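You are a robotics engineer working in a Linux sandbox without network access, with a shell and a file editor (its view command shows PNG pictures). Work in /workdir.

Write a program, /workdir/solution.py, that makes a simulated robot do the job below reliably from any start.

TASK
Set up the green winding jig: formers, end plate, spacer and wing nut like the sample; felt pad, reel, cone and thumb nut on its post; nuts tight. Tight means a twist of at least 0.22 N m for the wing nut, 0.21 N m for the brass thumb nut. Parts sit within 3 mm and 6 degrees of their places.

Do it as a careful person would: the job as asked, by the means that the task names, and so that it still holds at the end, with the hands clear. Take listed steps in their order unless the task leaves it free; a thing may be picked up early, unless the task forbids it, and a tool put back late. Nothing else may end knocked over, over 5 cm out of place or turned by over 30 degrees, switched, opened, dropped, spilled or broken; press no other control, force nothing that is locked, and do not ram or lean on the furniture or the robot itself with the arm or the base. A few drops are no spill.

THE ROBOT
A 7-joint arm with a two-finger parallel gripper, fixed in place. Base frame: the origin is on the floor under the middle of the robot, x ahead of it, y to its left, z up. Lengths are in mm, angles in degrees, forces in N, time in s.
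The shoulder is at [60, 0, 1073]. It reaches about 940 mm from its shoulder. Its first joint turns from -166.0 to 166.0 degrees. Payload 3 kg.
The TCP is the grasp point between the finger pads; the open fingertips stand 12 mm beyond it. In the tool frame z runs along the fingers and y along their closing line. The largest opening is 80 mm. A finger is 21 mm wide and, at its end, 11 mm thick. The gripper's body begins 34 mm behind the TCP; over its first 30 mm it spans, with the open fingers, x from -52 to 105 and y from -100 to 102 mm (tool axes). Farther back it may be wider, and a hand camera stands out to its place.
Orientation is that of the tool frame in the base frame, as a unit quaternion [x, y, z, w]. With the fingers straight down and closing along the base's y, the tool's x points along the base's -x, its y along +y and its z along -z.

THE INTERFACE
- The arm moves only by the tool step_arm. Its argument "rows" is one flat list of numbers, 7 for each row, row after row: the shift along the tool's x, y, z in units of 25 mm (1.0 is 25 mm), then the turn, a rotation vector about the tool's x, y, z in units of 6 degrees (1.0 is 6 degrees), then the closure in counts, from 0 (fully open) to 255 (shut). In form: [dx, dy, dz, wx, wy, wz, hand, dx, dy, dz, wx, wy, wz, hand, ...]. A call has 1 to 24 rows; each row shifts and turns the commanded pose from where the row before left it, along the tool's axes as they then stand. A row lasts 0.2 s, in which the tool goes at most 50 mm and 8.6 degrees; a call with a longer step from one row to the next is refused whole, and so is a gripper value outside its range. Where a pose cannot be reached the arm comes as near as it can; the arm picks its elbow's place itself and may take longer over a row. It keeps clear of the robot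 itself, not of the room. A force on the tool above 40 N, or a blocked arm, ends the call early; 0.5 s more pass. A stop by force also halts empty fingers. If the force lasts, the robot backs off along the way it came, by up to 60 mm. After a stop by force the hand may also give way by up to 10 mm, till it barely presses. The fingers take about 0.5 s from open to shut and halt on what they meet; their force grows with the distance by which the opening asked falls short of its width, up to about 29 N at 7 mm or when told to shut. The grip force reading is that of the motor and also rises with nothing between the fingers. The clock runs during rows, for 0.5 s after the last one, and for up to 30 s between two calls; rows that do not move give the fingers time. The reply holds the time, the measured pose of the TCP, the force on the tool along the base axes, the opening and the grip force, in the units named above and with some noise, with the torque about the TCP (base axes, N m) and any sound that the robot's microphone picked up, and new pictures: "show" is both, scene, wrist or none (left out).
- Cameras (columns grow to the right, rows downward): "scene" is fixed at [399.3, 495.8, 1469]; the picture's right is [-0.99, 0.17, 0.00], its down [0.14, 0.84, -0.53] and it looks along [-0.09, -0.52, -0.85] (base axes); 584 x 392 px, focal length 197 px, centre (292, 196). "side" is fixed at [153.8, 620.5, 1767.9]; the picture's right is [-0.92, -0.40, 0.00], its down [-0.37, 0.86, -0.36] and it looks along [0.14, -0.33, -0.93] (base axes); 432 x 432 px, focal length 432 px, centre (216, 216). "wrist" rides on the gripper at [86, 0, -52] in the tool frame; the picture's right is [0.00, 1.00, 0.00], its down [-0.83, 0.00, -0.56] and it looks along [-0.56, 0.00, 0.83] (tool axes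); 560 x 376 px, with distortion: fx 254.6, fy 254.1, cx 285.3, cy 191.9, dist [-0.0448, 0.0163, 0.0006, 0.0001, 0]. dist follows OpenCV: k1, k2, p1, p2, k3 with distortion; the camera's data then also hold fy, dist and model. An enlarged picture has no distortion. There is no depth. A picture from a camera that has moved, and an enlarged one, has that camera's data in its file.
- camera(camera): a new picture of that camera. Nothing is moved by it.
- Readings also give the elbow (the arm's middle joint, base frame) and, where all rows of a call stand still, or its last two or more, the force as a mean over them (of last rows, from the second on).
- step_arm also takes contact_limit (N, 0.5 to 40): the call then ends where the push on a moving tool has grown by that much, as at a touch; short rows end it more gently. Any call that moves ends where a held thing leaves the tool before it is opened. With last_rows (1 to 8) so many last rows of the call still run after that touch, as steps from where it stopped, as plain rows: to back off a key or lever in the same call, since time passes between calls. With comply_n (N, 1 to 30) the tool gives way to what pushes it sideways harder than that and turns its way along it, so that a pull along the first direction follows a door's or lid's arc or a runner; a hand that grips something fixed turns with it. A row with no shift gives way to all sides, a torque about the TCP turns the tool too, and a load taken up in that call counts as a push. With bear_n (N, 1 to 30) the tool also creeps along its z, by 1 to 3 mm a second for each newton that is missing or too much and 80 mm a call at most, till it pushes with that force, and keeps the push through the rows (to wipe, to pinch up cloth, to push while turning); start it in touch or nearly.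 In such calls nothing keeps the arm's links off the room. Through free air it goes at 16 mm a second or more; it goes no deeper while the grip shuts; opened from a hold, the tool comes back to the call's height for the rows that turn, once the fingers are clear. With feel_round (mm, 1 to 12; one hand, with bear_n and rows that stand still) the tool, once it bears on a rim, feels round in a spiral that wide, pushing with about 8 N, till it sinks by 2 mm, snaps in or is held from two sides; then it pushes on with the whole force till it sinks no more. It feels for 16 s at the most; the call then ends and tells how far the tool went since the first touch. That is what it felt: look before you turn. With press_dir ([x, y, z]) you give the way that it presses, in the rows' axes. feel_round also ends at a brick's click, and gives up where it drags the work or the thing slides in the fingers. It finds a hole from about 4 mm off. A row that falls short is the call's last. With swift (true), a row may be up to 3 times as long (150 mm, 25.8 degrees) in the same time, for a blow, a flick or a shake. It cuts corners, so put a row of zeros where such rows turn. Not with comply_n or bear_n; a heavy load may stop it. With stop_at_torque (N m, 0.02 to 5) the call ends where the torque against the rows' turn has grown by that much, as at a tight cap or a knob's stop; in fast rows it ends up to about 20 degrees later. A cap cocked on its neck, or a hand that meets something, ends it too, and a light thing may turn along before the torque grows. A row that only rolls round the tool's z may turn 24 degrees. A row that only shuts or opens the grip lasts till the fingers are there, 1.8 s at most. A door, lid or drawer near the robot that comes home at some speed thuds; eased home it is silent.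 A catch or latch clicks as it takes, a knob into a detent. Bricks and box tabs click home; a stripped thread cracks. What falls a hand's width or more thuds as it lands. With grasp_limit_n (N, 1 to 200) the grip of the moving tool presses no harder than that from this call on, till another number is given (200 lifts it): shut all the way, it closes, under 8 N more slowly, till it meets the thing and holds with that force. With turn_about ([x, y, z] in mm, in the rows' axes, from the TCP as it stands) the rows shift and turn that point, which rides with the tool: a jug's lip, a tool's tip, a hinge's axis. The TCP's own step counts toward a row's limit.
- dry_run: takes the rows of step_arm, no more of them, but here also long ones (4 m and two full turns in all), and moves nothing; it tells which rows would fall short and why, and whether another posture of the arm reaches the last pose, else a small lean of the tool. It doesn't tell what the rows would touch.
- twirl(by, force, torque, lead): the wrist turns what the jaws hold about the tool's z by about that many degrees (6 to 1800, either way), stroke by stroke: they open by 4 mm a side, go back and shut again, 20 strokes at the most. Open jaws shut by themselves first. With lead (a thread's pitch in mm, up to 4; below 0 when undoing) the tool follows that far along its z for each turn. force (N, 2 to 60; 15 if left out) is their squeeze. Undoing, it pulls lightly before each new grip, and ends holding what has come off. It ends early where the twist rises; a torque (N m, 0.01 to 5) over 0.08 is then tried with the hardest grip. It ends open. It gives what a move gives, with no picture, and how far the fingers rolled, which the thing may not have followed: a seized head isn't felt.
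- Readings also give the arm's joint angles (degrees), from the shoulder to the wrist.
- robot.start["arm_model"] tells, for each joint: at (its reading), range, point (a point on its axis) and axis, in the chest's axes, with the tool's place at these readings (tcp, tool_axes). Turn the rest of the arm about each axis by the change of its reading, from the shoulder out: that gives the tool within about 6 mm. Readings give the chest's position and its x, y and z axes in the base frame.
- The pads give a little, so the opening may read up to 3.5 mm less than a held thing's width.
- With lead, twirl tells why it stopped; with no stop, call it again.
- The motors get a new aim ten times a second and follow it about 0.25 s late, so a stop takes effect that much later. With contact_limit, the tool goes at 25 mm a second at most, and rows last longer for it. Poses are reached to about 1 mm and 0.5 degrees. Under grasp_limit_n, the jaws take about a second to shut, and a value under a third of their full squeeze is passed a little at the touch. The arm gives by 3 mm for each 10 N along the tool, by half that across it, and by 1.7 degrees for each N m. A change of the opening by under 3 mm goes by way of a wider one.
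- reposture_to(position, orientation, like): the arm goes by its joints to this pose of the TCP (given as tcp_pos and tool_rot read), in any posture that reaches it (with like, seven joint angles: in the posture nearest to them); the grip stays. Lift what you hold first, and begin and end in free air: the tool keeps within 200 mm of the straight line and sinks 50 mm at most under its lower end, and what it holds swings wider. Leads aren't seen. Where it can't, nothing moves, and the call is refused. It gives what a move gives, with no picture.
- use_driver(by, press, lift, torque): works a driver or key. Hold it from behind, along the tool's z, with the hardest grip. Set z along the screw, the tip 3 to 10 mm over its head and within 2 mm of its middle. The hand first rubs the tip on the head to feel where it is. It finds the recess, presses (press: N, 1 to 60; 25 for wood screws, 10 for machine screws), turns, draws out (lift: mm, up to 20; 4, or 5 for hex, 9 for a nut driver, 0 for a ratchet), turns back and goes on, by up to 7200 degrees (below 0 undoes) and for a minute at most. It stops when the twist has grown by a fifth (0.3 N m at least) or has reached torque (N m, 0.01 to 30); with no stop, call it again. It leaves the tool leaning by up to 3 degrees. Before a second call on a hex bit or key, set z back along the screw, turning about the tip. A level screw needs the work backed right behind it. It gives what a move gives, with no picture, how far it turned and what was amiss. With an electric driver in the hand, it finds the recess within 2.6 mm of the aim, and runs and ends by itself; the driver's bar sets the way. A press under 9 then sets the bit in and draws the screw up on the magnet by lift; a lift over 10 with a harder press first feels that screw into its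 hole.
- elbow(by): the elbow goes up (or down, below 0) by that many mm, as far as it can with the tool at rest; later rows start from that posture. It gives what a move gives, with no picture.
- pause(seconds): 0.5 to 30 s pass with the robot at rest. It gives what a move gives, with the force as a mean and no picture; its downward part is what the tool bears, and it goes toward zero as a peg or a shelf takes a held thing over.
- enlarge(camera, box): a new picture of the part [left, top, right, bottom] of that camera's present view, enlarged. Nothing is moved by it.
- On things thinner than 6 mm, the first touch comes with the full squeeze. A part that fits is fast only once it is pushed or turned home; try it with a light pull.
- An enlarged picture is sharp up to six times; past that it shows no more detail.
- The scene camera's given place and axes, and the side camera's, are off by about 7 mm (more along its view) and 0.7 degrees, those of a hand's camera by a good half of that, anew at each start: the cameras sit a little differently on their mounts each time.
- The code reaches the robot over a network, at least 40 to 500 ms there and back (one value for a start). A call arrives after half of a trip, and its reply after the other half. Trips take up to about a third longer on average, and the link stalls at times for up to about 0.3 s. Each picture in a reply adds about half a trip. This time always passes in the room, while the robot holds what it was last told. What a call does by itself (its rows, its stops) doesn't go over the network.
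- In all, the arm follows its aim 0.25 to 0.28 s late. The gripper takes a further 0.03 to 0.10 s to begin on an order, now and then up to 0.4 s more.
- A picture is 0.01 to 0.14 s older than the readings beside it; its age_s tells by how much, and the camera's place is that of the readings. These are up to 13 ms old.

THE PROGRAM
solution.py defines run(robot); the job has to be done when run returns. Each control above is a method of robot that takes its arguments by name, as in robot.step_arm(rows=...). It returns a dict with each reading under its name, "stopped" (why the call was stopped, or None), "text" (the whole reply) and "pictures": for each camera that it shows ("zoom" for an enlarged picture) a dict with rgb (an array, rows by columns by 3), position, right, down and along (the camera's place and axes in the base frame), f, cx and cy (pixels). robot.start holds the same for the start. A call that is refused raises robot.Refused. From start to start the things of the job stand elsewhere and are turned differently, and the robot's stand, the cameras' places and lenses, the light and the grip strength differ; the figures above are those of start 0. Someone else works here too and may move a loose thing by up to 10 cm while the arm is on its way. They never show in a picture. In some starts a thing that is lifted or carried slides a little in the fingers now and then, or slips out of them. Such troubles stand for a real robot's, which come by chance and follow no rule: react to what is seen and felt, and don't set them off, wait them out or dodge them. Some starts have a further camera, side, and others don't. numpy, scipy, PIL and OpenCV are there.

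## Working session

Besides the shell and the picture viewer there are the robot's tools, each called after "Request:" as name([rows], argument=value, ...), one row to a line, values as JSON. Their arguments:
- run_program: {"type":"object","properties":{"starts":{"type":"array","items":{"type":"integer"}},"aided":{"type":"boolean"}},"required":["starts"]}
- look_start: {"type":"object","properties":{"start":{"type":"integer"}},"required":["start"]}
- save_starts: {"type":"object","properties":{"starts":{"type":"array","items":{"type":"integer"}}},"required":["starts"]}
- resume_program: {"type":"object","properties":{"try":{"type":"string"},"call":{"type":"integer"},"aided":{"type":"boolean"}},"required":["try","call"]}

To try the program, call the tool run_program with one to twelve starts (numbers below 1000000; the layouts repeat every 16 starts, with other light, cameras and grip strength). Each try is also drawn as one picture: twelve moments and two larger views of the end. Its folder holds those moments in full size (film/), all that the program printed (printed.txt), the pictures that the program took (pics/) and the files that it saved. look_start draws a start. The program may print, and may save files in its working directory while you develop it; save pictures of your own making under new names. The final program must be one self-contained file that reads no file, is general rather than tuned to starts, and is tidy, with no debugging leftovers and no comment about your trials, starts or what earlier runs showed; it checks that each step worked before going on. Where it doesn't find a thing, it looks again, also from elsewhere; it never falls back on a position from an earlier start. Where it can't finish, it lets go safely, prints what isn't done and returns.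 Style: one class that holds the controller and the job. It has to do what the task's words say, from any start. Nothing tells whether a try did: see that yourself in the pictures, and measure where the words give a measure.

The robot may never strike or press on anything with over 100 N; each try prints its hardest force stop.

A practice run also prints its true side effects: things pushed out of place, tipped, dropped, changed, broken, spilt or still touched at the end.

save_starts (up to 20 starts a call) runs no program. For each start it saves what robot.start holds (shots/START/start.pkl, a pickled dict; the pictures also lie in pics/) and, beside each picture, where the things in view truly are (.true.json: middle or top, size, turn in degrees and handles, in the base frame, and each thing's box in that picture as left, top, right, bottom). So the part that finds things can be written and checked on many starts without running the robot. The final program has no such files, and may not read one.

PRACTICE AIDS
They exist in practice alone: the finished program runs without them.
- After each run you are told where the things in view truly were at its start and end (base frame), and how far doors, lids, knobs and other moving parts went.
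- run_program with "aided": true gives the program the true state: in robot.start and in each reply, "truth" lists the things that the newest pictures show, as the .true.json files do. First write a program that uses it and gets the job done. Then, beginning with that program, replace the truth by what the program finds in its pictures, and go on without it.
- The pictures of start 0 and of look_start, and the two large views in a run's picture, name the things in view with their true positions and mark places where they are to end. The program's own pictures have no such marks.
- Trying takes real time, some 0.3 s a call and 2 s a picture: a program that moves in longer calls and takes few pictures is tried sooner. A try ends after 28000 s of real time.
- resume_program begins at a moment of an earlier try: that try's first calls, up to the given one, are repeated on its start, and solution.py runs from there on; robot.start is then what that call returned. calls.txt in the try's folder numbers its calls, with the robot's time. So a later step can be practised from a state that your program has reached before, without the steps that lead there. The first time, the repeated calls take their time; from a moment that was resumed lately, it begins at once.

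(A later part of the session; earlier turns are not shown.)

```bash
cd /workdir && cat src/d_find.py
```

```text
    # ------------------------------------------------------------ finding things

    def rough_jig_poses(self):
        """Places where the jig may be: from the first pictures, then from a look round with the hand camera."""
        home = self.tool
        for picture in self.robot.start['pictures'].values():
            yield spot_jig(make_view(picture))
        for bearing in (45, 85, 0, -45, -85):
            if self.swing(pose(SHOULDER, bearing * Z) @ pose(-SHOULDER) @ home):
                yield recognise_jig(self.picture())

    def find_jig(self):
        """Find the jig, and measure the camera's mount on it; give the pictures of the bench, or None."""
        for rough in self.rough_jig_poses():
            above = [] if rough is None else self.view_from_above([place_of(rough)], 380)
            self.jig = recognise_jig(above[0]) if above else None
            if self.jig is None:
                continue
            stations = [(-90, -15), (-5, 0), (-5, 45), (-180, 0), (100, -10), (100, 45)]
            around = self.view_round(moved(self.jig, 50 * Z), 115, stations, len(stations))
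            views = above + self.survey()
            solved = solve_mount(self.jig, around + views)
            if solved:
                self.jig, self.mount = solved
                self.bench = self.jig[2, 3]
                self.grid = make_grid(self.jig @ pose((-160, -110, 0)), (800, 420), 1.5)
                self.white = bench_colour(views, self.grid)
                self.clutter = np.zeros(self.grid.size[::-1], np.float32)
                return [self.corrected(view) for view in views]
        return None

    def map_bench(self, views):
        """Find the missing parts in pictures of the whole bench, and the heights of the other things on it."""
        self.search([part for part in self.parts if part.frame is None], views, self.grid)
        coarse = make_grid(self.jig @ pose((-160, -110, 0)), (400, 210), 3)
        self.clutter, self.worktop = (cv2.resize(layer, self.grid.size, interpolation=cv2.INTER_NEAREST)
                                      for layer in carve(views, coarse, self.things()))

    def things(self, without=None, near=None):
        """The shape and pose of the jig and of each part whose place is known."""
        things = [(JIG, self.jig)] + [(part.shape, part.frame) for part in self.parts
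                                      if part is not without and part.frame is not None]
        return [(shape, frame) for shape, frame in things
                if near is None or norm((place_of(frame) - near)[:2]) < shape.radius + 110]

    def is_vacant(self, place):
        """Whether a place is within reach, and no known part has its middle there."""
        return norm((place - SHOULDER)[:2]) < 920 and all(
            norm((place_of(frame) - place)[:2]) > 12 for shape, frame in self.things() if shape is not JIG)

    def is_possible(self, part, frame):
        """Whether the part could lie so without reaching into the bench or the known things."""
        points = moved(frame, part.shape.points)
        inside = np.zeros(len(points), bool)
        for shape, other in self.things(part, near=place_of(frame)):
            own = moved(inv(other), points)
            inside |= hidden(shape, own, own, slack=1.5)
        return inside.mean() < .15 and points[:, 2].min() > self.bench - 3

    def search(self, parts, views, grid):
        """Find the parts in the views, with a closer look at those that don't plainly lie flat on the bench."""
        plans, leads = {}, []
        for part in parts:
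            height = min((9, 15, 44), key=lambda level: abs(level - part.face))
            if height not in plans:
                plans[height] = mosaic(views, grid, height)
            places = [guess for guess in likely_places(part, plans[height]) if self.is_vacant(place_of(guess))][:6]
            for guess in places:
                nearest = sorted(views, key=lambda view: norm((place_of(view.frame) - place_of(guess))[:2]))[:3]
                found = fit(part.shape, guess, nearest, LEVEL, screens=self.things(near=place_of(guess)))
                if (found.support > .72 and self.is_possible(part, found.frame)
                        and has_colour(part, found.frame, nearest)):
                    part.frame = squared(part, found.frame)
                    break
            else:
                leads += [(rank, part, place_of(guess)) for rank, guess in enumerate(places)]
        for _, part, place in sorted(leads, key=lambda lead: lead[0]):
            if part.frame is None and self.is_vacant(place):
                self.examine(part, place)

    def examine(self, part, place, reach=16):
        """Look closely from three sides for the part, lying in any way near the place or a little above it."""
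        middle, radius = place + part.shape.middle, part.shape.radius
        stations = [(-90, 45), (-90, -8), (0, 40), (-135, -15), (135, -15), (0, 25), (-170, 0), (90, 20), (-45, 10)]
        stations = np.add(stations, (40 * (self.surveys % 3 - 1), 0))
        views = self.view_round(middle + 12 * Z, radius + reach + 16, stations, 3)
        if len(views) < 2:
            return False
        screens, cell, fits = self.things(part, near=place), max(radius / 25, .9), []
        for tilts in ([0], range(18, 91, 18)) if part.reversible else ([0], [180], range(18, 180, 18)):
            guesses = sweep(part.shape, views, [pose(middle) @ attitude for attitude in attitudes(part, tilts)],
                            reach, np.arange(-2, 60, 2 * cell), cell, keep=3 + 2 * len(tilts))
            fits += [fit(part.shape, guess, views, FREE, np.geomspace(max(radius / 7, 2.5), .8, 6), screens)
                     for guess in guesses]
            best = max(fits, key=lambda found: (self.is_possible(part, found.frame), found.evidence))
            if best.support > .8 and best.evidence > 2 * radius:
                break
        flat = pose((*moved(best.frame, part.shape.middle)[:2], self.bench), yaw_of(best.frame) * Z)
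        flat = fit(part.shape, flat, views, LEVEL, screens=screens)
        best = flat if flat.evidence > .8 * best.evidence else best
        supports = sorted(fit(part.shape, best.frame, [view], FIXED, (.8,), screens).support for view in views)
        if (supports[-2] > .55 and best.evidence > 2 * radius and self.is_possible(part, best.frame)
                and has_colour(part, best.frame, views)):
            part.frame = squared(part, best.frame)
            lowest = moved(part.frame, part.shape.corners)[:, 2].min() - self.bench
            part.frame = raised(part.frame, -lowest * (lowest < 2))
        return part.frame is not None

    def look_again(self, part, guesses, reach):
        """Fit the part near one of the guessed poses to a close picture from where the hand is; with that picture."""
        middles = np.array([moved(guess, part.shape.middle) for guess in guesses])
        views = [self.picture(middles.mean(0), part.shape.radius + 12 + np.ptp(middles[:, 2]) / 3)]
        screens = self.things(part, near=middles[0])
        guesses = sweep(part.shape, views, guesses, reach, cell=.8, screens=screens, keep=2)
        return best_fit(part.shape, guesses, views, LEVEL if part.period else SLIDING, screens), views[0]

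    def look_at_pin(self, part):
        """Draw the open hand up from the part on its pin, and measure how high the part is from the slanting view."""
        seat = place_of(self.seat_of(part))
        self.follow([raised(self.aim, HOVER)], pace=15)
        yaws = range(0, 180, 10) if part.stroke and part.period else [90]
        guesses = [raised(self.seat_of(part, yaw), height) for yaw in yaws for height in range(0, 15, 2)]
        seen, view = self.look_again(part, guesses, reach=3)
        eye = place_of(view.frame)
        ray = moved(seen.frame, part.shape.middle) - eye
        part.frame = pose(ray * ((seat - eye)[:2] @ ray[:2] / (ray[:2] @ ray[:2]) - 1)) @ seen.frame
        if seen.support < .55 or self.height_on_pin(part) is None:
            self.lose(part, seat)

    def height_on_pin(self, part):
        """How far above its seat the part is; None if it isn't on its pin."""
        *aside, height = moved(inv(self.seat_of(part)), moved(part.frame, part.grip * Z)) - part.grip * Z
        return height if norm(aside) < 4 and tilt_of(part.frame) < 20 and height > -6 else None

    def lose(self, part, place):
        part.frame, part.last_place = None, place

    def examine_stacks(self, part, stacks):
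        """Look for the part on top of the stacks, hanging higher on their pins, and on the jig's base round them."""
        for stack in stacks:
            pin = stack[0].pin
            top = next((other.seat for other in stack if not other.mounted), pin.tip)
            for height, reach in ((top - 16, 34), (BASE_HEIGHT, 60), (top + 40, 34)):
                if part.frame is None and height < pin.tip:
                    self.examine(part, moved(self.jig, (pin.x, 0, height)), reach)

    def find(self, part):
        """Look for a part round where it was last, then all over the bench and on the stacks."""
        if part.last_place is not None:
            spot = np.append(part.last_place[:2], self.bench)
            self.examine_stacks(part, [stack for stack in self.stacks
                                       if norm((place_of(self.seat_of(stack[0])) - spot)[:2]) < 70])
            spots = [spot + moved(spin(turn * Z), 90 * X) for turn in range(0, 360, 90)]
            views = part.frame is None and self.view_from_above(spots)
            if views:
                self.search([part], views, make_grid(pose(spot), (240, 240), 1.5))
        for _ in range(2):
            if part.frame is None:
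                self.map_bench(self.survey())
                self.examine_stacks(part, self.stacks)
        return part.frame is not None

    # ------------------------------------------------------------ room for the hand

    def seat_of(self, part, yaw=90):
        """The part's pose when it is mounted."""
        return self.jig @ pose((part.pin.x, 0, part.seat), yaw * Z)

    def relief(self, things):
        """The heights of the clutter and of these things over the bench."""
        heights = self.clutter.copy()
        for shape, frame in things:
            for solid in shape.solids:
                corners = moved(frame, np.vstack(solid))
                layer = cover(np.zeros_like(heights), cells(self.grid, corners), corners[:, 2].max() - self.bench)
                heights = np.maximum(heights, layer)
        return heights

    def hills(self, heights):
        """For each cell and each of the margins, the height that keeps that margin from the relief."""
        heights = np.where(heights > 0, heights + np.float32(self.bench), np.float32(0))
        sizes = 2 * np.round(MARGINS / self.grid.cell).astype(int) + 1
        return np.dstack([cv2.dilate(heights, cv2.getStructuringElement(cv2.MORPH_ELLIPSE, (size, size)))
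                          for size in sizes]) + MARGINS.astype(np.float32)

    def shortfall(self, hills, points):
        """For each of the margins, how far the points would have to rise to keep it."""
        columns, rows = np.clip(np.round(cells(self.grid, points)).astype(int), 0, np.subtract(self.grid.size, 1)).T
        return (hills[rows, columns] - points[:, 2:]).max(0)

    def crowding(self, hills, tool, opening):
        """A cost for how near the fingers and the hand's body come to things: 0 if far, over 35 if into them."""
        cost = 0
        for points, wish in ((moved(tool, finger_skin(round(opening))), 1), (body_of(tool), 2)):
            shortfall = self.shortfall(hills, points)
            kept = MARGINS[shortfall < 0] / wish
            cost += 12 / (kept.max() + 1) - 12 / (MARGINS[-1] / wish + 1) if len(kept) else 35 + shortfall[0] / 5
        return cost

    def hover_over(self, hills, tool, opening):
        """The pose above the tool's from which the camera looks well down, and the way has to be felt."""
        points = np.vstack([moved(tool, finger_skin(round(opening))), body_of(tool)])
        return backed(tool, max(HOVER, HOVER - 1.5 * lean_of(tool), self.shortfall(hills, points)[-2]))

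    def grasps(self, part):
        """The ways to take the part where it lies, each with a cost for its drawbacks."""
        level = tilt_of(part.frame) < 1
        floor = part.frame[2, 3] + part.tip_height if level else self.bench + 1.5
        for turn in part.turns:
            skew = wrapped(turn, 90) if part.period else 0
            aligned = part.frame @ pointing_down((0, 0, 0), turn)
            roll = abs(aligned[2, 1])
            if roll > .6:
                continue
            for lean, slide in product((0, 10, -10, 20, -20, 30, *LEAN_LIMITS, 46, 52), part.slides):
                pitch = wrapped(lean - lean_of(aligned))
                tool = part.frame @ pointing_down(part.grip * Z, turn, pitch) @ pose((slide, 0, -4 * (not level)))
                tips = moved(tool, oblong(-10.5, 10.5, -part.width / 2 - 15, part.width / 2 + 15, FINGERTIP))
                tool = raised(tool, max(0, floor - tips[:, 2].min()))
                inside = moved(inv(tool) @ part.frame, part.shape.points)
                inside = inside[(np.abs(inside[:, 0]) < 11) & (inside[:, 2] < FINGERTIP)]
                if len(inside) < 10:
                    continue
                hold = inv(tool) @ part.frame @ spin(skew * Z)
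                tilt_left = abs(pitch - np.clip(pitch, *LEAN_LIMITS))
                cost = (abs(slide) / 8 + abs(skew) / 8 + abs(lean) / 40 + abs(pitch) / 40 + 10 * roll
                        + np.interp(tilt_left, (0, 95, 115), (0, 12, 27)) + 4 * (not self.is_mountable(part, hold)))
                x, _, z = moved(hold, np.outer(np.linspace(2 * part.grip - part.face, part.face, 5), Z)).T
                cost += 2.5 * max(0, 4.5 - np.minimum(10.5 + part.flat - np.abs(x), FINGERTIP - z).max())
                cost += 20 * sum(is_near(tool, failed, 20, 20) for failed in part.failed_grasps)
                span = 2 * np.abs(inside[:, 1]).max()
                for gap, extra in ((7, 0), (3.5, 1.5)):
                    yield Record(tool=tool, hold=hold, span=span, opening=min(span + 2 * gap, 80), cost=cost + extra)

    def plan_grasp(self, part, hills):
        """The best way to take the part that the arm can reach; or None."""
        best = None
        for grasp in sorted(self.grasps(part), key=lambda grasp: grasp.cost):
            if best and grasp.cost >= best.cost:
                break
            grasp.cost += self.crowding(hills, grasp.tool, grasp.opening)
            if (not best or grasp.cost < best.cost) and self.reaches(grasp.tool):
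                best = grasp
        return best

    @staticmethod
    def is_mountable(part, hold):
        """Whether a part with this pose in the tool frame can go onto its pin as it is held."""
        tool = inv(hold)
        aslant, aside = 180 - tilt_of(tool), norm(place_of(tool)[:2])
        deep = tool[2, 3] - FINGERTIP < part.tip_height - 2.5
        if part.stroke:
            crosswise = part.period and abs(wrapped(yaw_of(tool), 180)) > 25
            return aslant < 6 and aside < 3 and not (deep or crosswise)
        return aslant < 9 and not deep

    def with_mounted(self, parts, without):
        """The things as they stand now, and these parts as they will sit once mounted."""
        return self.things(without) + [(part.shape, self.seat_of(part)) for part in parts]

    def route(self, start, end, radius):
        """The corners of a way from start to end that keeps a load of this radius over bare bench where it can."""
        size = int(2 * radius / self.grid.cell)
        risk = np.minimum(self.relief(self.things()), 100) + np.float32(60) * (self.worktop == 0)
        risk = cv2.dilate(risk, cv2.getStructuringElement(cv2.MORPH_ELLIPSE, (size, size)))
        risk = 1 + cv2.GaussianBlur(risk, (0, 0), 15 / self.grid.cell) / 4
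        stops = moved(self.jig, list(product(range(-560, 200, 40), range(-260, 0, 40), [0])))
        stops = np.vstack([start, end, stops[np.abs(norm((stops - SHOULDER)[:, :2], axis=1) - 570) < 220]])
        legs = (stops - stops[:, None]) * (1, 1, 0)
        ways = stops[:, None, None] + np.linspace(0, 1, 40)[:, None] * legs[:, :, None]
        costs = norm(legs, axis=2) * sample(risk, cells(self.grid, ways)).mean(2) + 40
        corners, before = [1], dijkstra(costs, indices=0, return_predecessors=True)[1]
        while corners[-1]:
            corners.append(before[corners[-1]])
        return stops[corners[::-1]]

    def free_spots(self, part):
        """Places on the bench where the part can be put down and taken again, the best first."""
        heights = self.relief(self.with_mounted(self.parts, part)) + (self.worktop == 0)
        room, headroom = (self.grid.cell * cv2.distanceTransform((heights <= limit).astype(np.uint8), cv2.DIST_L2, 3)
                          for limit in (0, 40))
        rows, columns = np.indices(heights.shape)
        own = moved(inv(self.jig) @ self.grid.matrix, np.dstack([columns, rows, 0 * rows]))[::4, ::4]
        spots, room, headroom = moved(self.jig, own), room[::4, ::4], headroom[::4, ::4]
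        score = (np.minimum(room - part.shape.radius, 45) + np.minimum(headroom, 140) / 2
                 - np.maximum(np.abs(norm((spots - SHOULDER)[..., :2], axis=2) - 560) - 140, 0) / 2
                 - norm((spots - place_of(self.tool))[..., :2], axis=2) / 20)
        score[(room < part.shape.radius + 10) | (own[..., 1] > 30) | (own[..., 0] < -550)] = -np.inf
        peaks = np.argwhere((score == ndimage.maximum_filter(score, 9)) & np.isfinite(score))
        return spots[tuple(peaks[np.argsort(-score[tuple(peaks.T)])[:8]].T)]
```

View /workdir/runs/038_start96/film.png

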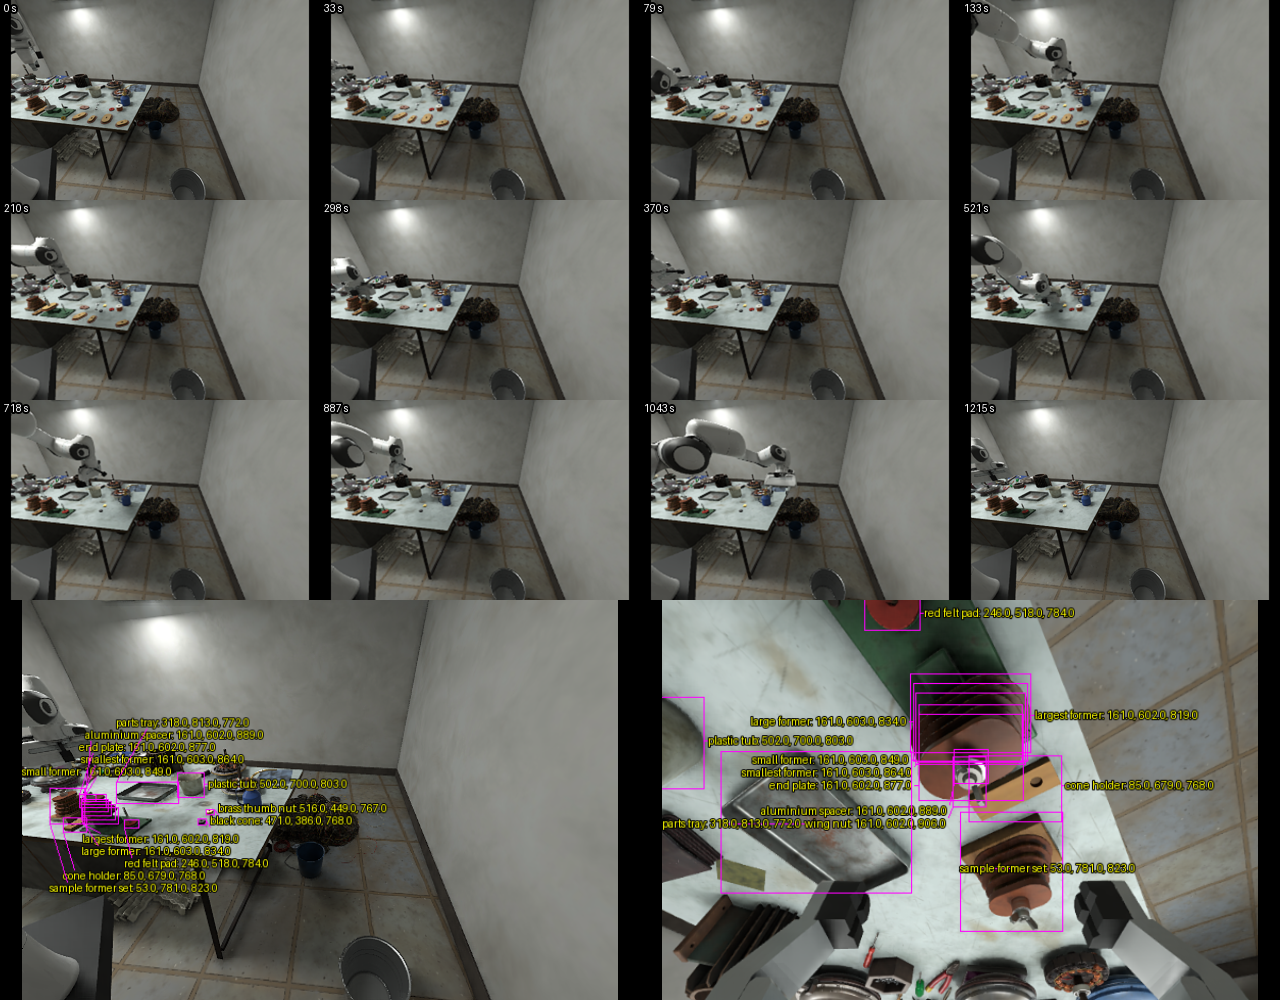

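```bash
cd /workdir && for d in runs/0[2-3]*_start*; do if [ -f $d/log.txt ]; then grep -h -B6 'left the tool; the' $d/log.txt | grep -E '> carry|left the tool' | grep -v STOPTEXT | sed "s|^ *|$(basename $d) |" | cut -c1-170; fi; done | head -120
```

```text
024_start3 > carry <494.4 411.1 872.1 y21.0 t0.0> array 
024_start3 #729 step 5  t1448 <494.2 411.5 897.6 y1.4 t0.5> F [0.3, -0.4, -1.2] Tz -0.02 w 0.1 27.2 q [41, 22, 2, 117, -1, 41, -137] stopped in row 3: the held thing left
024_start3 > carry <494.4 411.1 872.1 y21.0 t0.0> array 
024_start3 #795 step 4  t1555 <496.6 411.2 899.2 y2.7 t0.4> F [0.6, 0.5, -1.0] Tz 0.01 w 0.0 26.0 q [41, 22, 3, 117, -2, 42, -138] stopped in row 3: the held thing left t
024_start3 > carry <641.8 338.8 778.1 y5.0 t0.0> array 
024_start3 #835 step 8  t1619 <501.8 406.3 898.1 y5.0 t0.4> F [-0.2, -0.7, -0.3] Tz 0.02 w 0.0 25.0 q [40, 22, 3, 116, -2, 42, -141] stopped in row 3: the held thing left
024_start3 > carry <494.4 411.1 872.1 y21.0 t0.0> array 
024_start3 #868 step 4  t1672 <495.3 413.6 899.8 y8.4 t0.6> F [0.3, 0.2, 0.7] Tz -0.01 w 0.0 27.2 q [41, 22, 2, 116, -1, 42, -144] stopped in row 4: the held thing left t
024_start3 > carry <641.8 338.8 778.1 y-14.7 t0.0> array 
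024_start3 #963 step 8  t1834 <499.6 409.1 900.5 y4.4 t0.5> F [0.9, 0.2, 0.0] Tz -0.02 w 0.0 27.1 q [39, 22, 4, 116, -2, 42, -140] stopped in row 3: the held thing left t
024_start3 > carry <494.4 411.1 872.1 y21.0 t0.0> array 
024_start3 #998 step 4  t1893 <494.1 410.6 898.3 y5.5 t0.0> F [0.0, 0.6, -0.1] Tz 0.0 w 0.1 25.0 q [41, 22, 2, 117, -1, 42, -141] stopped in row 3: the held thing left th
024_start5 > carry <267.4 426.6 923.6 y-135.0 t0.0> array 
024_start5 #238 step 16  t403 <383.5 384.6 892.1 y-162.6 t0.5> F [0.4, 0.5, 0.9] Tz 0.01 w 0.0 29.7 q [40, 9, 10, 137, -4, 34, 35] stopped in row 12: the held thing left 
024_start5 > carry <668.2 84.7 773.0 y5.0 t2.3> array 
024_start5 #277 step 20  t462 <667.1 84.8 962.6 y5.0 t2.2> F [0.0, 0.9, -0.8] Tz 0.01 w 0.2 28.7 q [24, 20, -18, 109, 7, 54, -182] stopped in row 20: the held thing left 
024_start5 > carry <504.1 282.1 778.1 y-2.5 t0.0> array 
024_start5 #905 step 8  t1510 <359.4 337.3 895.2 y-2.7 t0.4> F [1.9, -1.8, -0.2] Tz -0.04 w 0.0 26.5 q [46, 2, 2, 147, -1, 32, -128] stopped in row 3: the held thing left
024_start5 > carry <352.3 341.8 872.1 y21.0 t0.0> array 
024_start5 #960 step 5  t1581 <353.9 343.0 897.0 y-0.7 t0.4> F [-0.4, -0.1, 0.9] Tz -0.01 w 0.0 24.0 q [45, 2, 4, 147, 0, 32, -130] stopped in row 3: the held thing left 
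024_start5 > carry <504.1 282.1 778.1 y-44.7 t0.0> array 
024_start5 #1021 step 8  t1663 <359.7 338.4 896.9 y-44.7 t0.3> F [0.6, 0.5, -0.1] Tz -0.01 w 0.0 29.1 q [44, 2, 5, 147, 0, 32, -86] stopped in row 3: the held thing left 
024_start5 > carry <504.1 282.1 778.1 y-1.9 t0.0> array 
024_start5 #1049 step 8  t1696 <356.8 337.4 895.6 y-2.2 t0.1> F [3.0, -1.6, -0.2] Tz -0.05 w 0.0 19.1 q [44, 1, 5, 147, 0, 32, -129] stopped in row 3: the held thing left
024_start5 > carry <352.3 341.8 872.1 y21.0 t0.0> array 
024_start5 #1101 step 4  t1759 <351.0 341.9 898.3 y2.6 t0.4> F [-0.9, 0.0, 0.1] Tz -0.01 w 0.0 29.5 q [46, 1, 4, 147, 0, 31, -133] stopped in row 3: the held thing left t
024_start5 > carry <352.3 341.8 872.1 y21.0 t0.0> array 
024_start5 #1128 step 4  t1793 <352.0 341.8 896.2 y2.8 t0.5> F [0.6, 0.3, -0.6] Tz 0.0 w 0.0 29.9 q [44, 1, 5, 147, -1, 32, -132] stopped in row 3: the held thing left th
025_start0 #213 step 10 {'contact_limit': 4} t386 <418.0 538.7 788.9 y55.5 t0.1> F [-0.1, 0.0, 0.2] Tz -0.03 w 0.0 21.6 q [30, 46, 29, 102, -32, 40, -159] stopped in row 
025_start2 > carry <691.1 -7.8 877.1 y-23.9 t0.0> array 
025_start2 #399 step 24  t815 <715.2 -183.0 835.6 y117.3 t0.2> F [-0.5, -0.2, -0.1] Tz -0.01 w 0.0 29.4 q [-24, 40, 10, 96, -10, 44, 53] stopped in row 12: the held thing
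025_start4 > carry <105.5 517.6 877.0 y21.0 t0.0> array 
025_start4 #326 step 12  t620 <187.8 483.7 858.5 y13.7 t0.3> F [-1.3, 0.6, 0.3] Tz 0.0 w 0.1 19.0 q [74, 13, 1, 138, -1, 29, -118] stopped in row 10: the held thing left 
030_start35 > carry <408.2 496.9 928.4 y-135.0 t0.0> array 
030_start35 #185 step 14  t305 <542.8 462.9 867.1 y-176.0 t0.4> F [-1.4, -0.5, 1.0] Tz -0.02 w 0.1 19.9 q [39, 35, 6, 99, -5, 45, 43] stopped in row 8: the held thing lef
030_start35 > carry <408.2 496.9 928.4 y35.0 t0.0> array 
030_start35 #257 step 24  t442 <563.5 311.8 835.0 y158.7 t0.1> F [0.2, -0.1, -0.1] Tz -0.03 w 0.2 19.6 q [23, 28, 8, 118, -7, 34, 58] stopped in row 10: the held thing le
030_start35 > carry <408.2 496.9 928.4 y35.0 t0.0> array 
030_start35 #281 step 24  t484 <487.4 402.9 892.2 y-82.5 t0.2> F [-0.1, -0.4, -0.3] Tz 0.0 w 0.0 19.8 q [14, 24, 30, 119, -18, 42, -42] stopped in row 23: the held thing 
030_start37 > carry <352.2 339.8 901.5 y-75.0 t0.0> array 
030_start37 #281 step 23  t489 <542.9 267.1 842.7 y178.3 t0.3> F [-1.7, 0.7, 1.1] Tz 0.04 w 0.0 16.6 q [18, 22, 11, 127, -8, 31, 36] stopped in row 9: the held thing left
030_start38 > carry <356.3 407.7 873.2 y-49.9 t0.0> array 
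030_start38 #241 step 24  t403 <433.0 368.7 844.5 y-91.1 t0.5> F [0.5, 0.9, 0.8] Tz 0.01 w 0.0 15.1 q [18, 21, 26, 132, -18, 30, -31] stopped in row 20: the held thing le
030_start38 > carry <356.3 407.7 901.7 y-49.9 t0.0> array 
030_start38 #277 step 18  t463 <356.3 407.4 920.2 y-49.5 t0.3> F [-0.1, -0.3, -0.7] Tz 0.0 w 0.1 21.4 q [26, 7, 28, 136, -6, 38, -72] stopped in row 18: the held thing le
030_start40 > carry <423.6 410.8 902.0 y-74.9 t0.0> array 
030_start40 #227 step 18  t394 <519.7 345.9 846.2 y-91.3 t0.5> F [-1.2, 0.3, 3.0] Tz 0.0 w 0.0 26.9 q [23, 25, 13, 122, -10, 34, -45] stopped in row 14: the held thing le
030_start40 > carry <422.6 416.7 879.0 y-79.9 t0.0> array 
030_start40 #260 step 10  t447 <422.2 415.9 898.9 y-79.6 t0.5> F [-0.4, -0.1, -0.4] Tz -0.02 w 0.0 28.1 q [39, 15, 10, 127, -4, 38, -48] stopped in row 10: the held thing
030_start43 > carry <175.4 447.3 873.0 y-14.9 t0.0> array 
030_start43 #311 step 16  t654 <283.2 341.8 835.1 y-8.3 t0.5> F [0.2, -1.1, -0.2] Tz 0.02 w 0.0 15.2 q [44, 6, 12, 154, -6, 19, -111] stopped in row 11: the held thing le
030_start44 > carry <107.3 589.6 877.2 y66.1 t0.0> array 
030_start44 #380 step 8  t816 <100.4 616.2 905.6 y67.2 t0.6> F [0.1, 0.6, 1.0] Tz 0.01 w 0.0 18.7 q [83, 24, 4, 112, -2, 44, -159] stopped in row 8: the held thing left t
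031_start55 > carry <374.3 -534.4 776.4 y147.3 t33.0> array 
031_start55 #747 step 12  t1822 <376.0 -537.1 837.8 y147.3 t14.7> F [-1.2, -1.2, 2.1] Tz -0.03 w 0.0 29.5 q [-58, 37, 0, 98, -8, 58, -20] stopped in row 7: the held thing
034_start82 > carry <704.2 112.5 928.7 y-180.0 t0.0> array 
034_start82 #162 step 12  t327 <794.6 94.4 926.1 y141.2 t0.5> F [0.4, 0.5, 3.1] Tz 0.01 w 0.0 17.9 q [8, 43, 0, 76, 0, 60, 46] stopped in row 8: the held thing left the t
034_start82 > carry <690.3 -7.5 901.7 y-115.0 t0.0> array 
034_start82 #336 step 21  t652 <792.0 -264.8 837.5 y153.4 t0.3> F [1.4, 2.0, 2.5] Tz -0.02 w 0.2 16.8 q [-23, 60, 6, 59, -5, 61, 9] stopped in row 9: the held thing left 
034_start83 > carry <642.5 373.5 778.3 y-83.3 t0.0> array 
034_start83 #75 step 21  t132 <576.1 386.9 836.0 y162.9 t0.2> F [0.1, -0.6, 0.6] Tz -0.01 w 0.2 27.1 q [33, 35, 5, 105, -4, 40, 57] stopped in row 7: the held thing left 
034_start83 > carry <410.1 496.7 931.3 y-135.0 t0.0> array 
034_start83 #93 step 24  t160 <700.3 233.8 835.1 y-139.9 t0.1> F [-0.7, 1.9, -0.4] Tz -0.01 w 0.2 26.7 q [18, 40, 2, 96, -2, 44, -19] stopped in row 7: the held thing lef
034_start95 > carry <720.8 -189.8 781.8 y-55.0 t33.0> array 
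034_start95 #178 step 24  t342 <744.3 50.0 835.6 y-153.0 t2.2> F [1.1, -2.2, 1.4] Tz -0.02 w 0.0 18.6 q [1, 42, 4, 92, -4, 48, -20] stopped in row 8: the held thing left 
034_start95 > carry <626.8 161.9 928.6 y-180.0 t0.0> array 
034_start95 #272 step 16  t515 <673.5 111.3 946.5 y-174.0 t0.3> F [0.0, 1.7, 1.2] Tz 0.0 w 0.1 18.8 q [11, 21, -1, 110, 0, 50, 4] stopped in row 15: the held thing left t
037_start82 #239 step 10 {'contact_limit': 4} t506 <726.9 -235.4 818.7 y94.1 t40.2> F [0.6, -0.3, 0.2] Tz 0.02 w 0.1 18.2 q [-26, 63, -4, 57, 37, 86, 46] stopped in row 3
038_start101 > carry <352.7 341.6 873.0 y-70.0 t0.0> array 
038_start101 #251 step 21  t460 <514.9 200.1 836.2 y-90.6 t0.1> F [-0.9, 1.4, -0.1] Tz -0.01 w 0.1 19.3 q [12, 17, 11, 138, -7, 26, -60] stopped in row 14: the held thing
038_start105 > carry <528.8 377.1 901.8 y-30.0 t0.0> array 
038_start105 #400 step 7  t674 <570.2 377.9 920.8 y-30.0 t0.2> F [-1.2, 1.9, 2.6] Tz 0.02 w 0.1 15.0 q [34, 25, 3, 107, -2, 48, -112] stopped in row 7: the held thing lef
038_start105 > carry <528.8 377.1 878.8 y-70.0 t0.0> array 
038_start105 #465 step 15  t773 <668.5 270.4 835.6 y-136.9 t0.4> F [-0.7, -0.1, 1.5] Tz 0.01 w 0.0 17.4 q [20, 38, 5, 100, -5, 42, -16] stopped in row 7: the held thing l
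038_start96 > carry <161.0 601.6 928.7 y45.0 t0.0> array 
038_start96 #185 step 16  t328 <227.8 594.2 948.4 y18.4 t0.3> F [-0.6, -0.2, 0.1] Tz -0.01 w 0.0 18.5 q [57, 21, 19, 111, -9, 50, -118] stopped in row 14: the held thing 
038_start96 > carry <247.9 511.2 901.7 y-70.0 t0.0> array 
038_start96 #362 step 19  t644 <261.5 500.1 921.9 y-73.4 t0.0> F [-0.8, 1.9, 0.0] Tz -0.01 w 0.0 6.6 q [44, 12, 24, 129, -7, 41, -33] stopped in row 19: the held thing le
```

```bash
cd /workdir && cat build.sh xflip.py; cat src/z_dev.py; cat ed.py; cat sm.py
```

```text
#!/bin/sh
cd /workdir
cat src/[a-e]_*.py > final.py
if [ "$1" = final ]; then cp final.py solution.py; else cat final.py src/z_dev.py $1 > solution.py; fi
python3 -m py_compile solution.py && wc -l final.py

def _mirror(part):
    H = part.shape.corners[:, 2].max()
    solids = [tuple((ring * (1, 1, -1) + (0, 0, H)) for ring in solid[::-1]) for solid in part.shape.solids[::-1]]
    return make_part(part.name + ' mirror', solids, oval(5, 0), part.colour, part.width, H - part.grip, pin=part.pin, seat=part.seat, tip_height=1.5)
def _upright(job, part):
    for n in range(7):
        if part.frame is None and not job.find(part): return 'lost after %d' % n
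        if tilt_of(part.frame) < 1: return 'up after %d' % n
        if job.pick_up(part): job.set_down()
    return 'failed'
def run(robot):
    job = JigSetup(_Spy(robot))
    try:
        job.map_bench(job.find_jig()); job.clear_the_way()
        for i in (10, 9):
            part = job.parts[i]; twin = _mirror(part)
            twin.frame = overturned(part, part.frame); job.parts[i] = twin
            a = _upright(job, twin); job.parts[i] = part
            part.frame = None if twin.frame is None else overturned(twin, twin.frame); part.last_place = twin.last_place
            print(part.name, 'over:', a, 'back:', _upright(job, part))
    except Exception: note(_tb.format_exc()); print(_tb.format_exc()[-600:])
    note('END real %.0f cpu %.0f' % (_time.time() - _t0, _time.process_time()))


# ======== development wrapper
import pickle as _pickle, time as _time, functools as _ft, traceback as _tb
_log = open('log.txt', 'w'); _t0 = _time.time(); _depth = [0]
def note(*a): print('  ' * _depth[0], *a, file=_log, flush=True)
def _slim(o):
    if isinstance(o, Record) and hasattr(o, 'tone'):
        return dict(VIEW=1, rgb=np.clip(o.rgb * _white[0] + .5, 0, 255).astype(np.uint8), lens=o.lens, frame=o.frame, clear=(o.clear > .5))
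    if isinstance(o, dict): return {k: _slim(v) for k, v in o.items()}
    if isinstance(o, (list, tuple)): return [_slim(v) for v in o]
    return o
def keep(name, o): _pickle.dump(_slim(o), open(name + '.pkl', 'wb'))
def _f(o):
    if isinstance(o, np.ndarray) and o.shape == (4, 4):
        return '<%.1f %.1f %.1f y%.1f t%.1f>' % (*o[:3, 3], yaw_of(o), 180 - tilt_of(o) if o[2, 2] < -.7 else tilt_of(o))
    if isinstance(o, np.ndarray): return str(o.round(1).tolist()) if o.size < 9 else 'array'
    if isinstance(o, Record):
        if hasattr(o, 'name'): return o.name
        if hasattr(o, 'tone'): return 'view%s' % getattr(o, 'n', '')
        if hasattr(o, 'planes'): return 'shape'
        return '{' + ' '.join(k + '=' + _f(v) for k, v in vars(o).items()) + '}'
    if isinstance(o, (list, tuple)): return '[' + ' '.join(_f(v) for v in o[:7]) + (' ..%d]' % len(o) if len(o) > 7 else ']')
    if isinstance(o, (float, np.floating)): return '%.2f' % o
    return str(o)[:60]
class _Spy:
    def __init__(s, r): s._r = r; s.start = r.start; s.Refused = r.Refused; s.truth = {}; s.n = 0
    def __getattr__(s, n):
        def call(**k):
            s.n += 1
            try: r = getattr(s._r, n)(**k)
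            except s.Refused as e: note('#', n, 'REFUSED', e); raise
            for t in r.get('truth', []): s.truth[t['name']] = t
            if n not in ('camera', 'enlarge'):
                q = pose(r['tcp_pos'], np.degrees(Rotation.from_quat(r['tool_rot']).as_rotvec()))
                note('#%d' % s.n, n[:4], len(k.get('rows', [])) // 7, {a: b for a, b in k.items() if a not in ('rows', 'show', 'like', 'position', 'orientation')} or '', 't%.0f' % r['clock'], _f(q), 'F', r['ft_force'], 'Tz', r['torque'][2], 'w', r['width'], r['finger_force'],
                     'q', np.round(r['joint angles']).astype(int).tolist(), (r['stopped'] or '')[:70], r.get('sound', ''))
            return r
        return call
def _trace(fn, skip):
    @_ft.wraps(fn)
    def g(*a, **k):
        note('>', fn.__name__, ' '.join(_f(x) for x in a[skip:]), ' '.join(n + '=' + _f(v) for n, v in k.items())); _depth[0] += 1; t = _time.process_time()
        try: r = fn(*a, **k)
        finally: _depth[0] -= 1
        note('<', fn.__name__, _f(r), 'cpu %.1f real %.0f' % (_time.process_time() - t, _time.time() - _t0)); return r
    return g
def _result(fn):
    def g(*a, **k):
        r = fn(*a, **k); note('=', fn.__name__, _f(a[2]) if fn.__name__ == 'fit' else '', _f(r)); return r
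    return g
fit = _result(fit); sweep = _result(sweep); spot_jig = _result(spot_jig); solve_mount = _result(solve_mount); has_colour = _result(has_colour)
_QUIET = 'read forward posture overhead reaches row send follow settle rise swing set_jaws picture corrected sight rough_jig_poses __init__ things is_vacant seat_of relief hills shortfall crowding hover_over grasps with_mounted deepest still_holds roll let_go is_possible wrist_room turned lose grip_again approach'.split()
_QUIET += globals().get('_MORE_QUIET', [])
for _n, _fn in list(vars(JigSetup).items()):
    if callable(_fn) and _n not in _QUIET and not isinstance(_fn, staticmethod): setattr(JigSetup, _n, _trace(_fn, 1))
_picture = JigSetup.picture; _count = [0]; _white = [1]
def _pic(self, *a, **k):
    v = _picture(self, *a, **k); _count[0] += 1; v.n = _count[0]; _white[0] = self.white
    keep('v%03d' % v.n, dict(view=v, tool=self.tool, opening=self.opening, truth=dict(self.robot.truth), mount=self.mount, white=self.white)); return v
JigSetup.picture = _pic
_send = JigSetup.send; _swing = JigSetup.swing
def _err(self): note('  err', (place_of(self.tool) - place_of(self.aim)).round(1).tolist(), rotation_of(self.tool @ inv(self.aim)).round(1).tolist())
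def _send2(self, *a, **k):
    r = _send(self, *a, **k)
    if r: note('  STOPTEXT', r)
    else: _err(self)
    return r
def _swing2(self, *a, **k):
    r = _swing(self, *a, **k)
    if r: _err(self)
    return r
JigSetup.send = _send2; JigSetup.swing = _swing2
def _state(job): return {k: v for k, v in vars(job).items() if k not in ('robot', 'reply')}
_install = JigSetup.install
def _inst(self, part):
    _pickle.dump(_state(self), open('state_%s_%d.pkl' % (part.name.replace(' ', '_'), self.robot.n), 'wb'))
    return _install(self, part)
JigSetup.install = _inst
def run(robot):
    job = JigSetup(_Spy(robot))
    try: job.run()
    except Exception: note(_tb.format_exc()); print(_tb.format_exc()[-600:])
    note('END real %.0f cpu %.0f' % (_time.time() - _t0, _time.process_time()))
def sub(path, old, new, count=1):
    path='/workdir/src/'+path if '/' not in path else path
    s=open(path).read()
    assert s.count(old)>=1, (path, old[:60])
    open(path,'w').write(s.replace(old,new,count))
def between(path, a, b, new):
    path='/workdir/src/'+path if '/' not in path else path
    s=open(path).read(); i=s.index(a); j=s.index(b,i) if b else len(s)
    open(path,'w').write(s[:i]+new+s[j:])
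A,B,C,D,E,Z='a_geometry.py b_pictures.py c_arm.py d_find.py e_handle.py z_dev.py'.split()
# compact story of a run
import re,sys
for d in sys.argv[1:]:
    out=[]; last=0; cur=''
    for l in open(d+'/log.txt'):
        w=l.split()
        if not w: continue
        if w[0]=='>' and w[1] in('install','tighten'): out.append('\n ' *0+('|' if w[1]=='install' else '||T ')+''.join(x[:5] for x in w[2:]))
        if w[0]=='>' and w[1]=='clear_the_way': out.append('|clear')
        if w[0]=='>' and w[1]=='pick_up': cur=''.join(x[:5] for x in w[2:])
        if w[0]=='<' and w[1] in('pick_up','put_on_pin','find','examine','slide_on','measure_hold','grip_nut','tighten'):
            if w[1]=='examine': out.append('x' if w[2]=='True' else 'X')
            elif w[1]=='pick_up': out.append(('p' if w[2]=='True' else 'PICKFAIL')+('(%s)'%cur if '|clear' in out and not any(o[0]=='|' for o in out[out.index('|clear')+1:]) else ''))
            elif w[1]=='find' or w[2]!='True': out.append(w[1]+('' if w[2]=='True' else '-FAIL'))
        if w[0]=='<' and w[1] in('set_down','survey','run_down'): out.append(w[1])
        if w[0]=='STOPTEXT':
            if 'left the tool' in l: out.append('DROP')
            elif 'passed its limit' in l or 'blocked' in l: out.append('FORCE')
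        if w[0][0]=='#' and 'feel_round' in l: out.append('f')
        if 'REFUSED' in l: out.append('REFUSED')
        if w[0]=='END': out.append(' '.join(w))
    print(d.split('_')[-1],' '.join(out))
```

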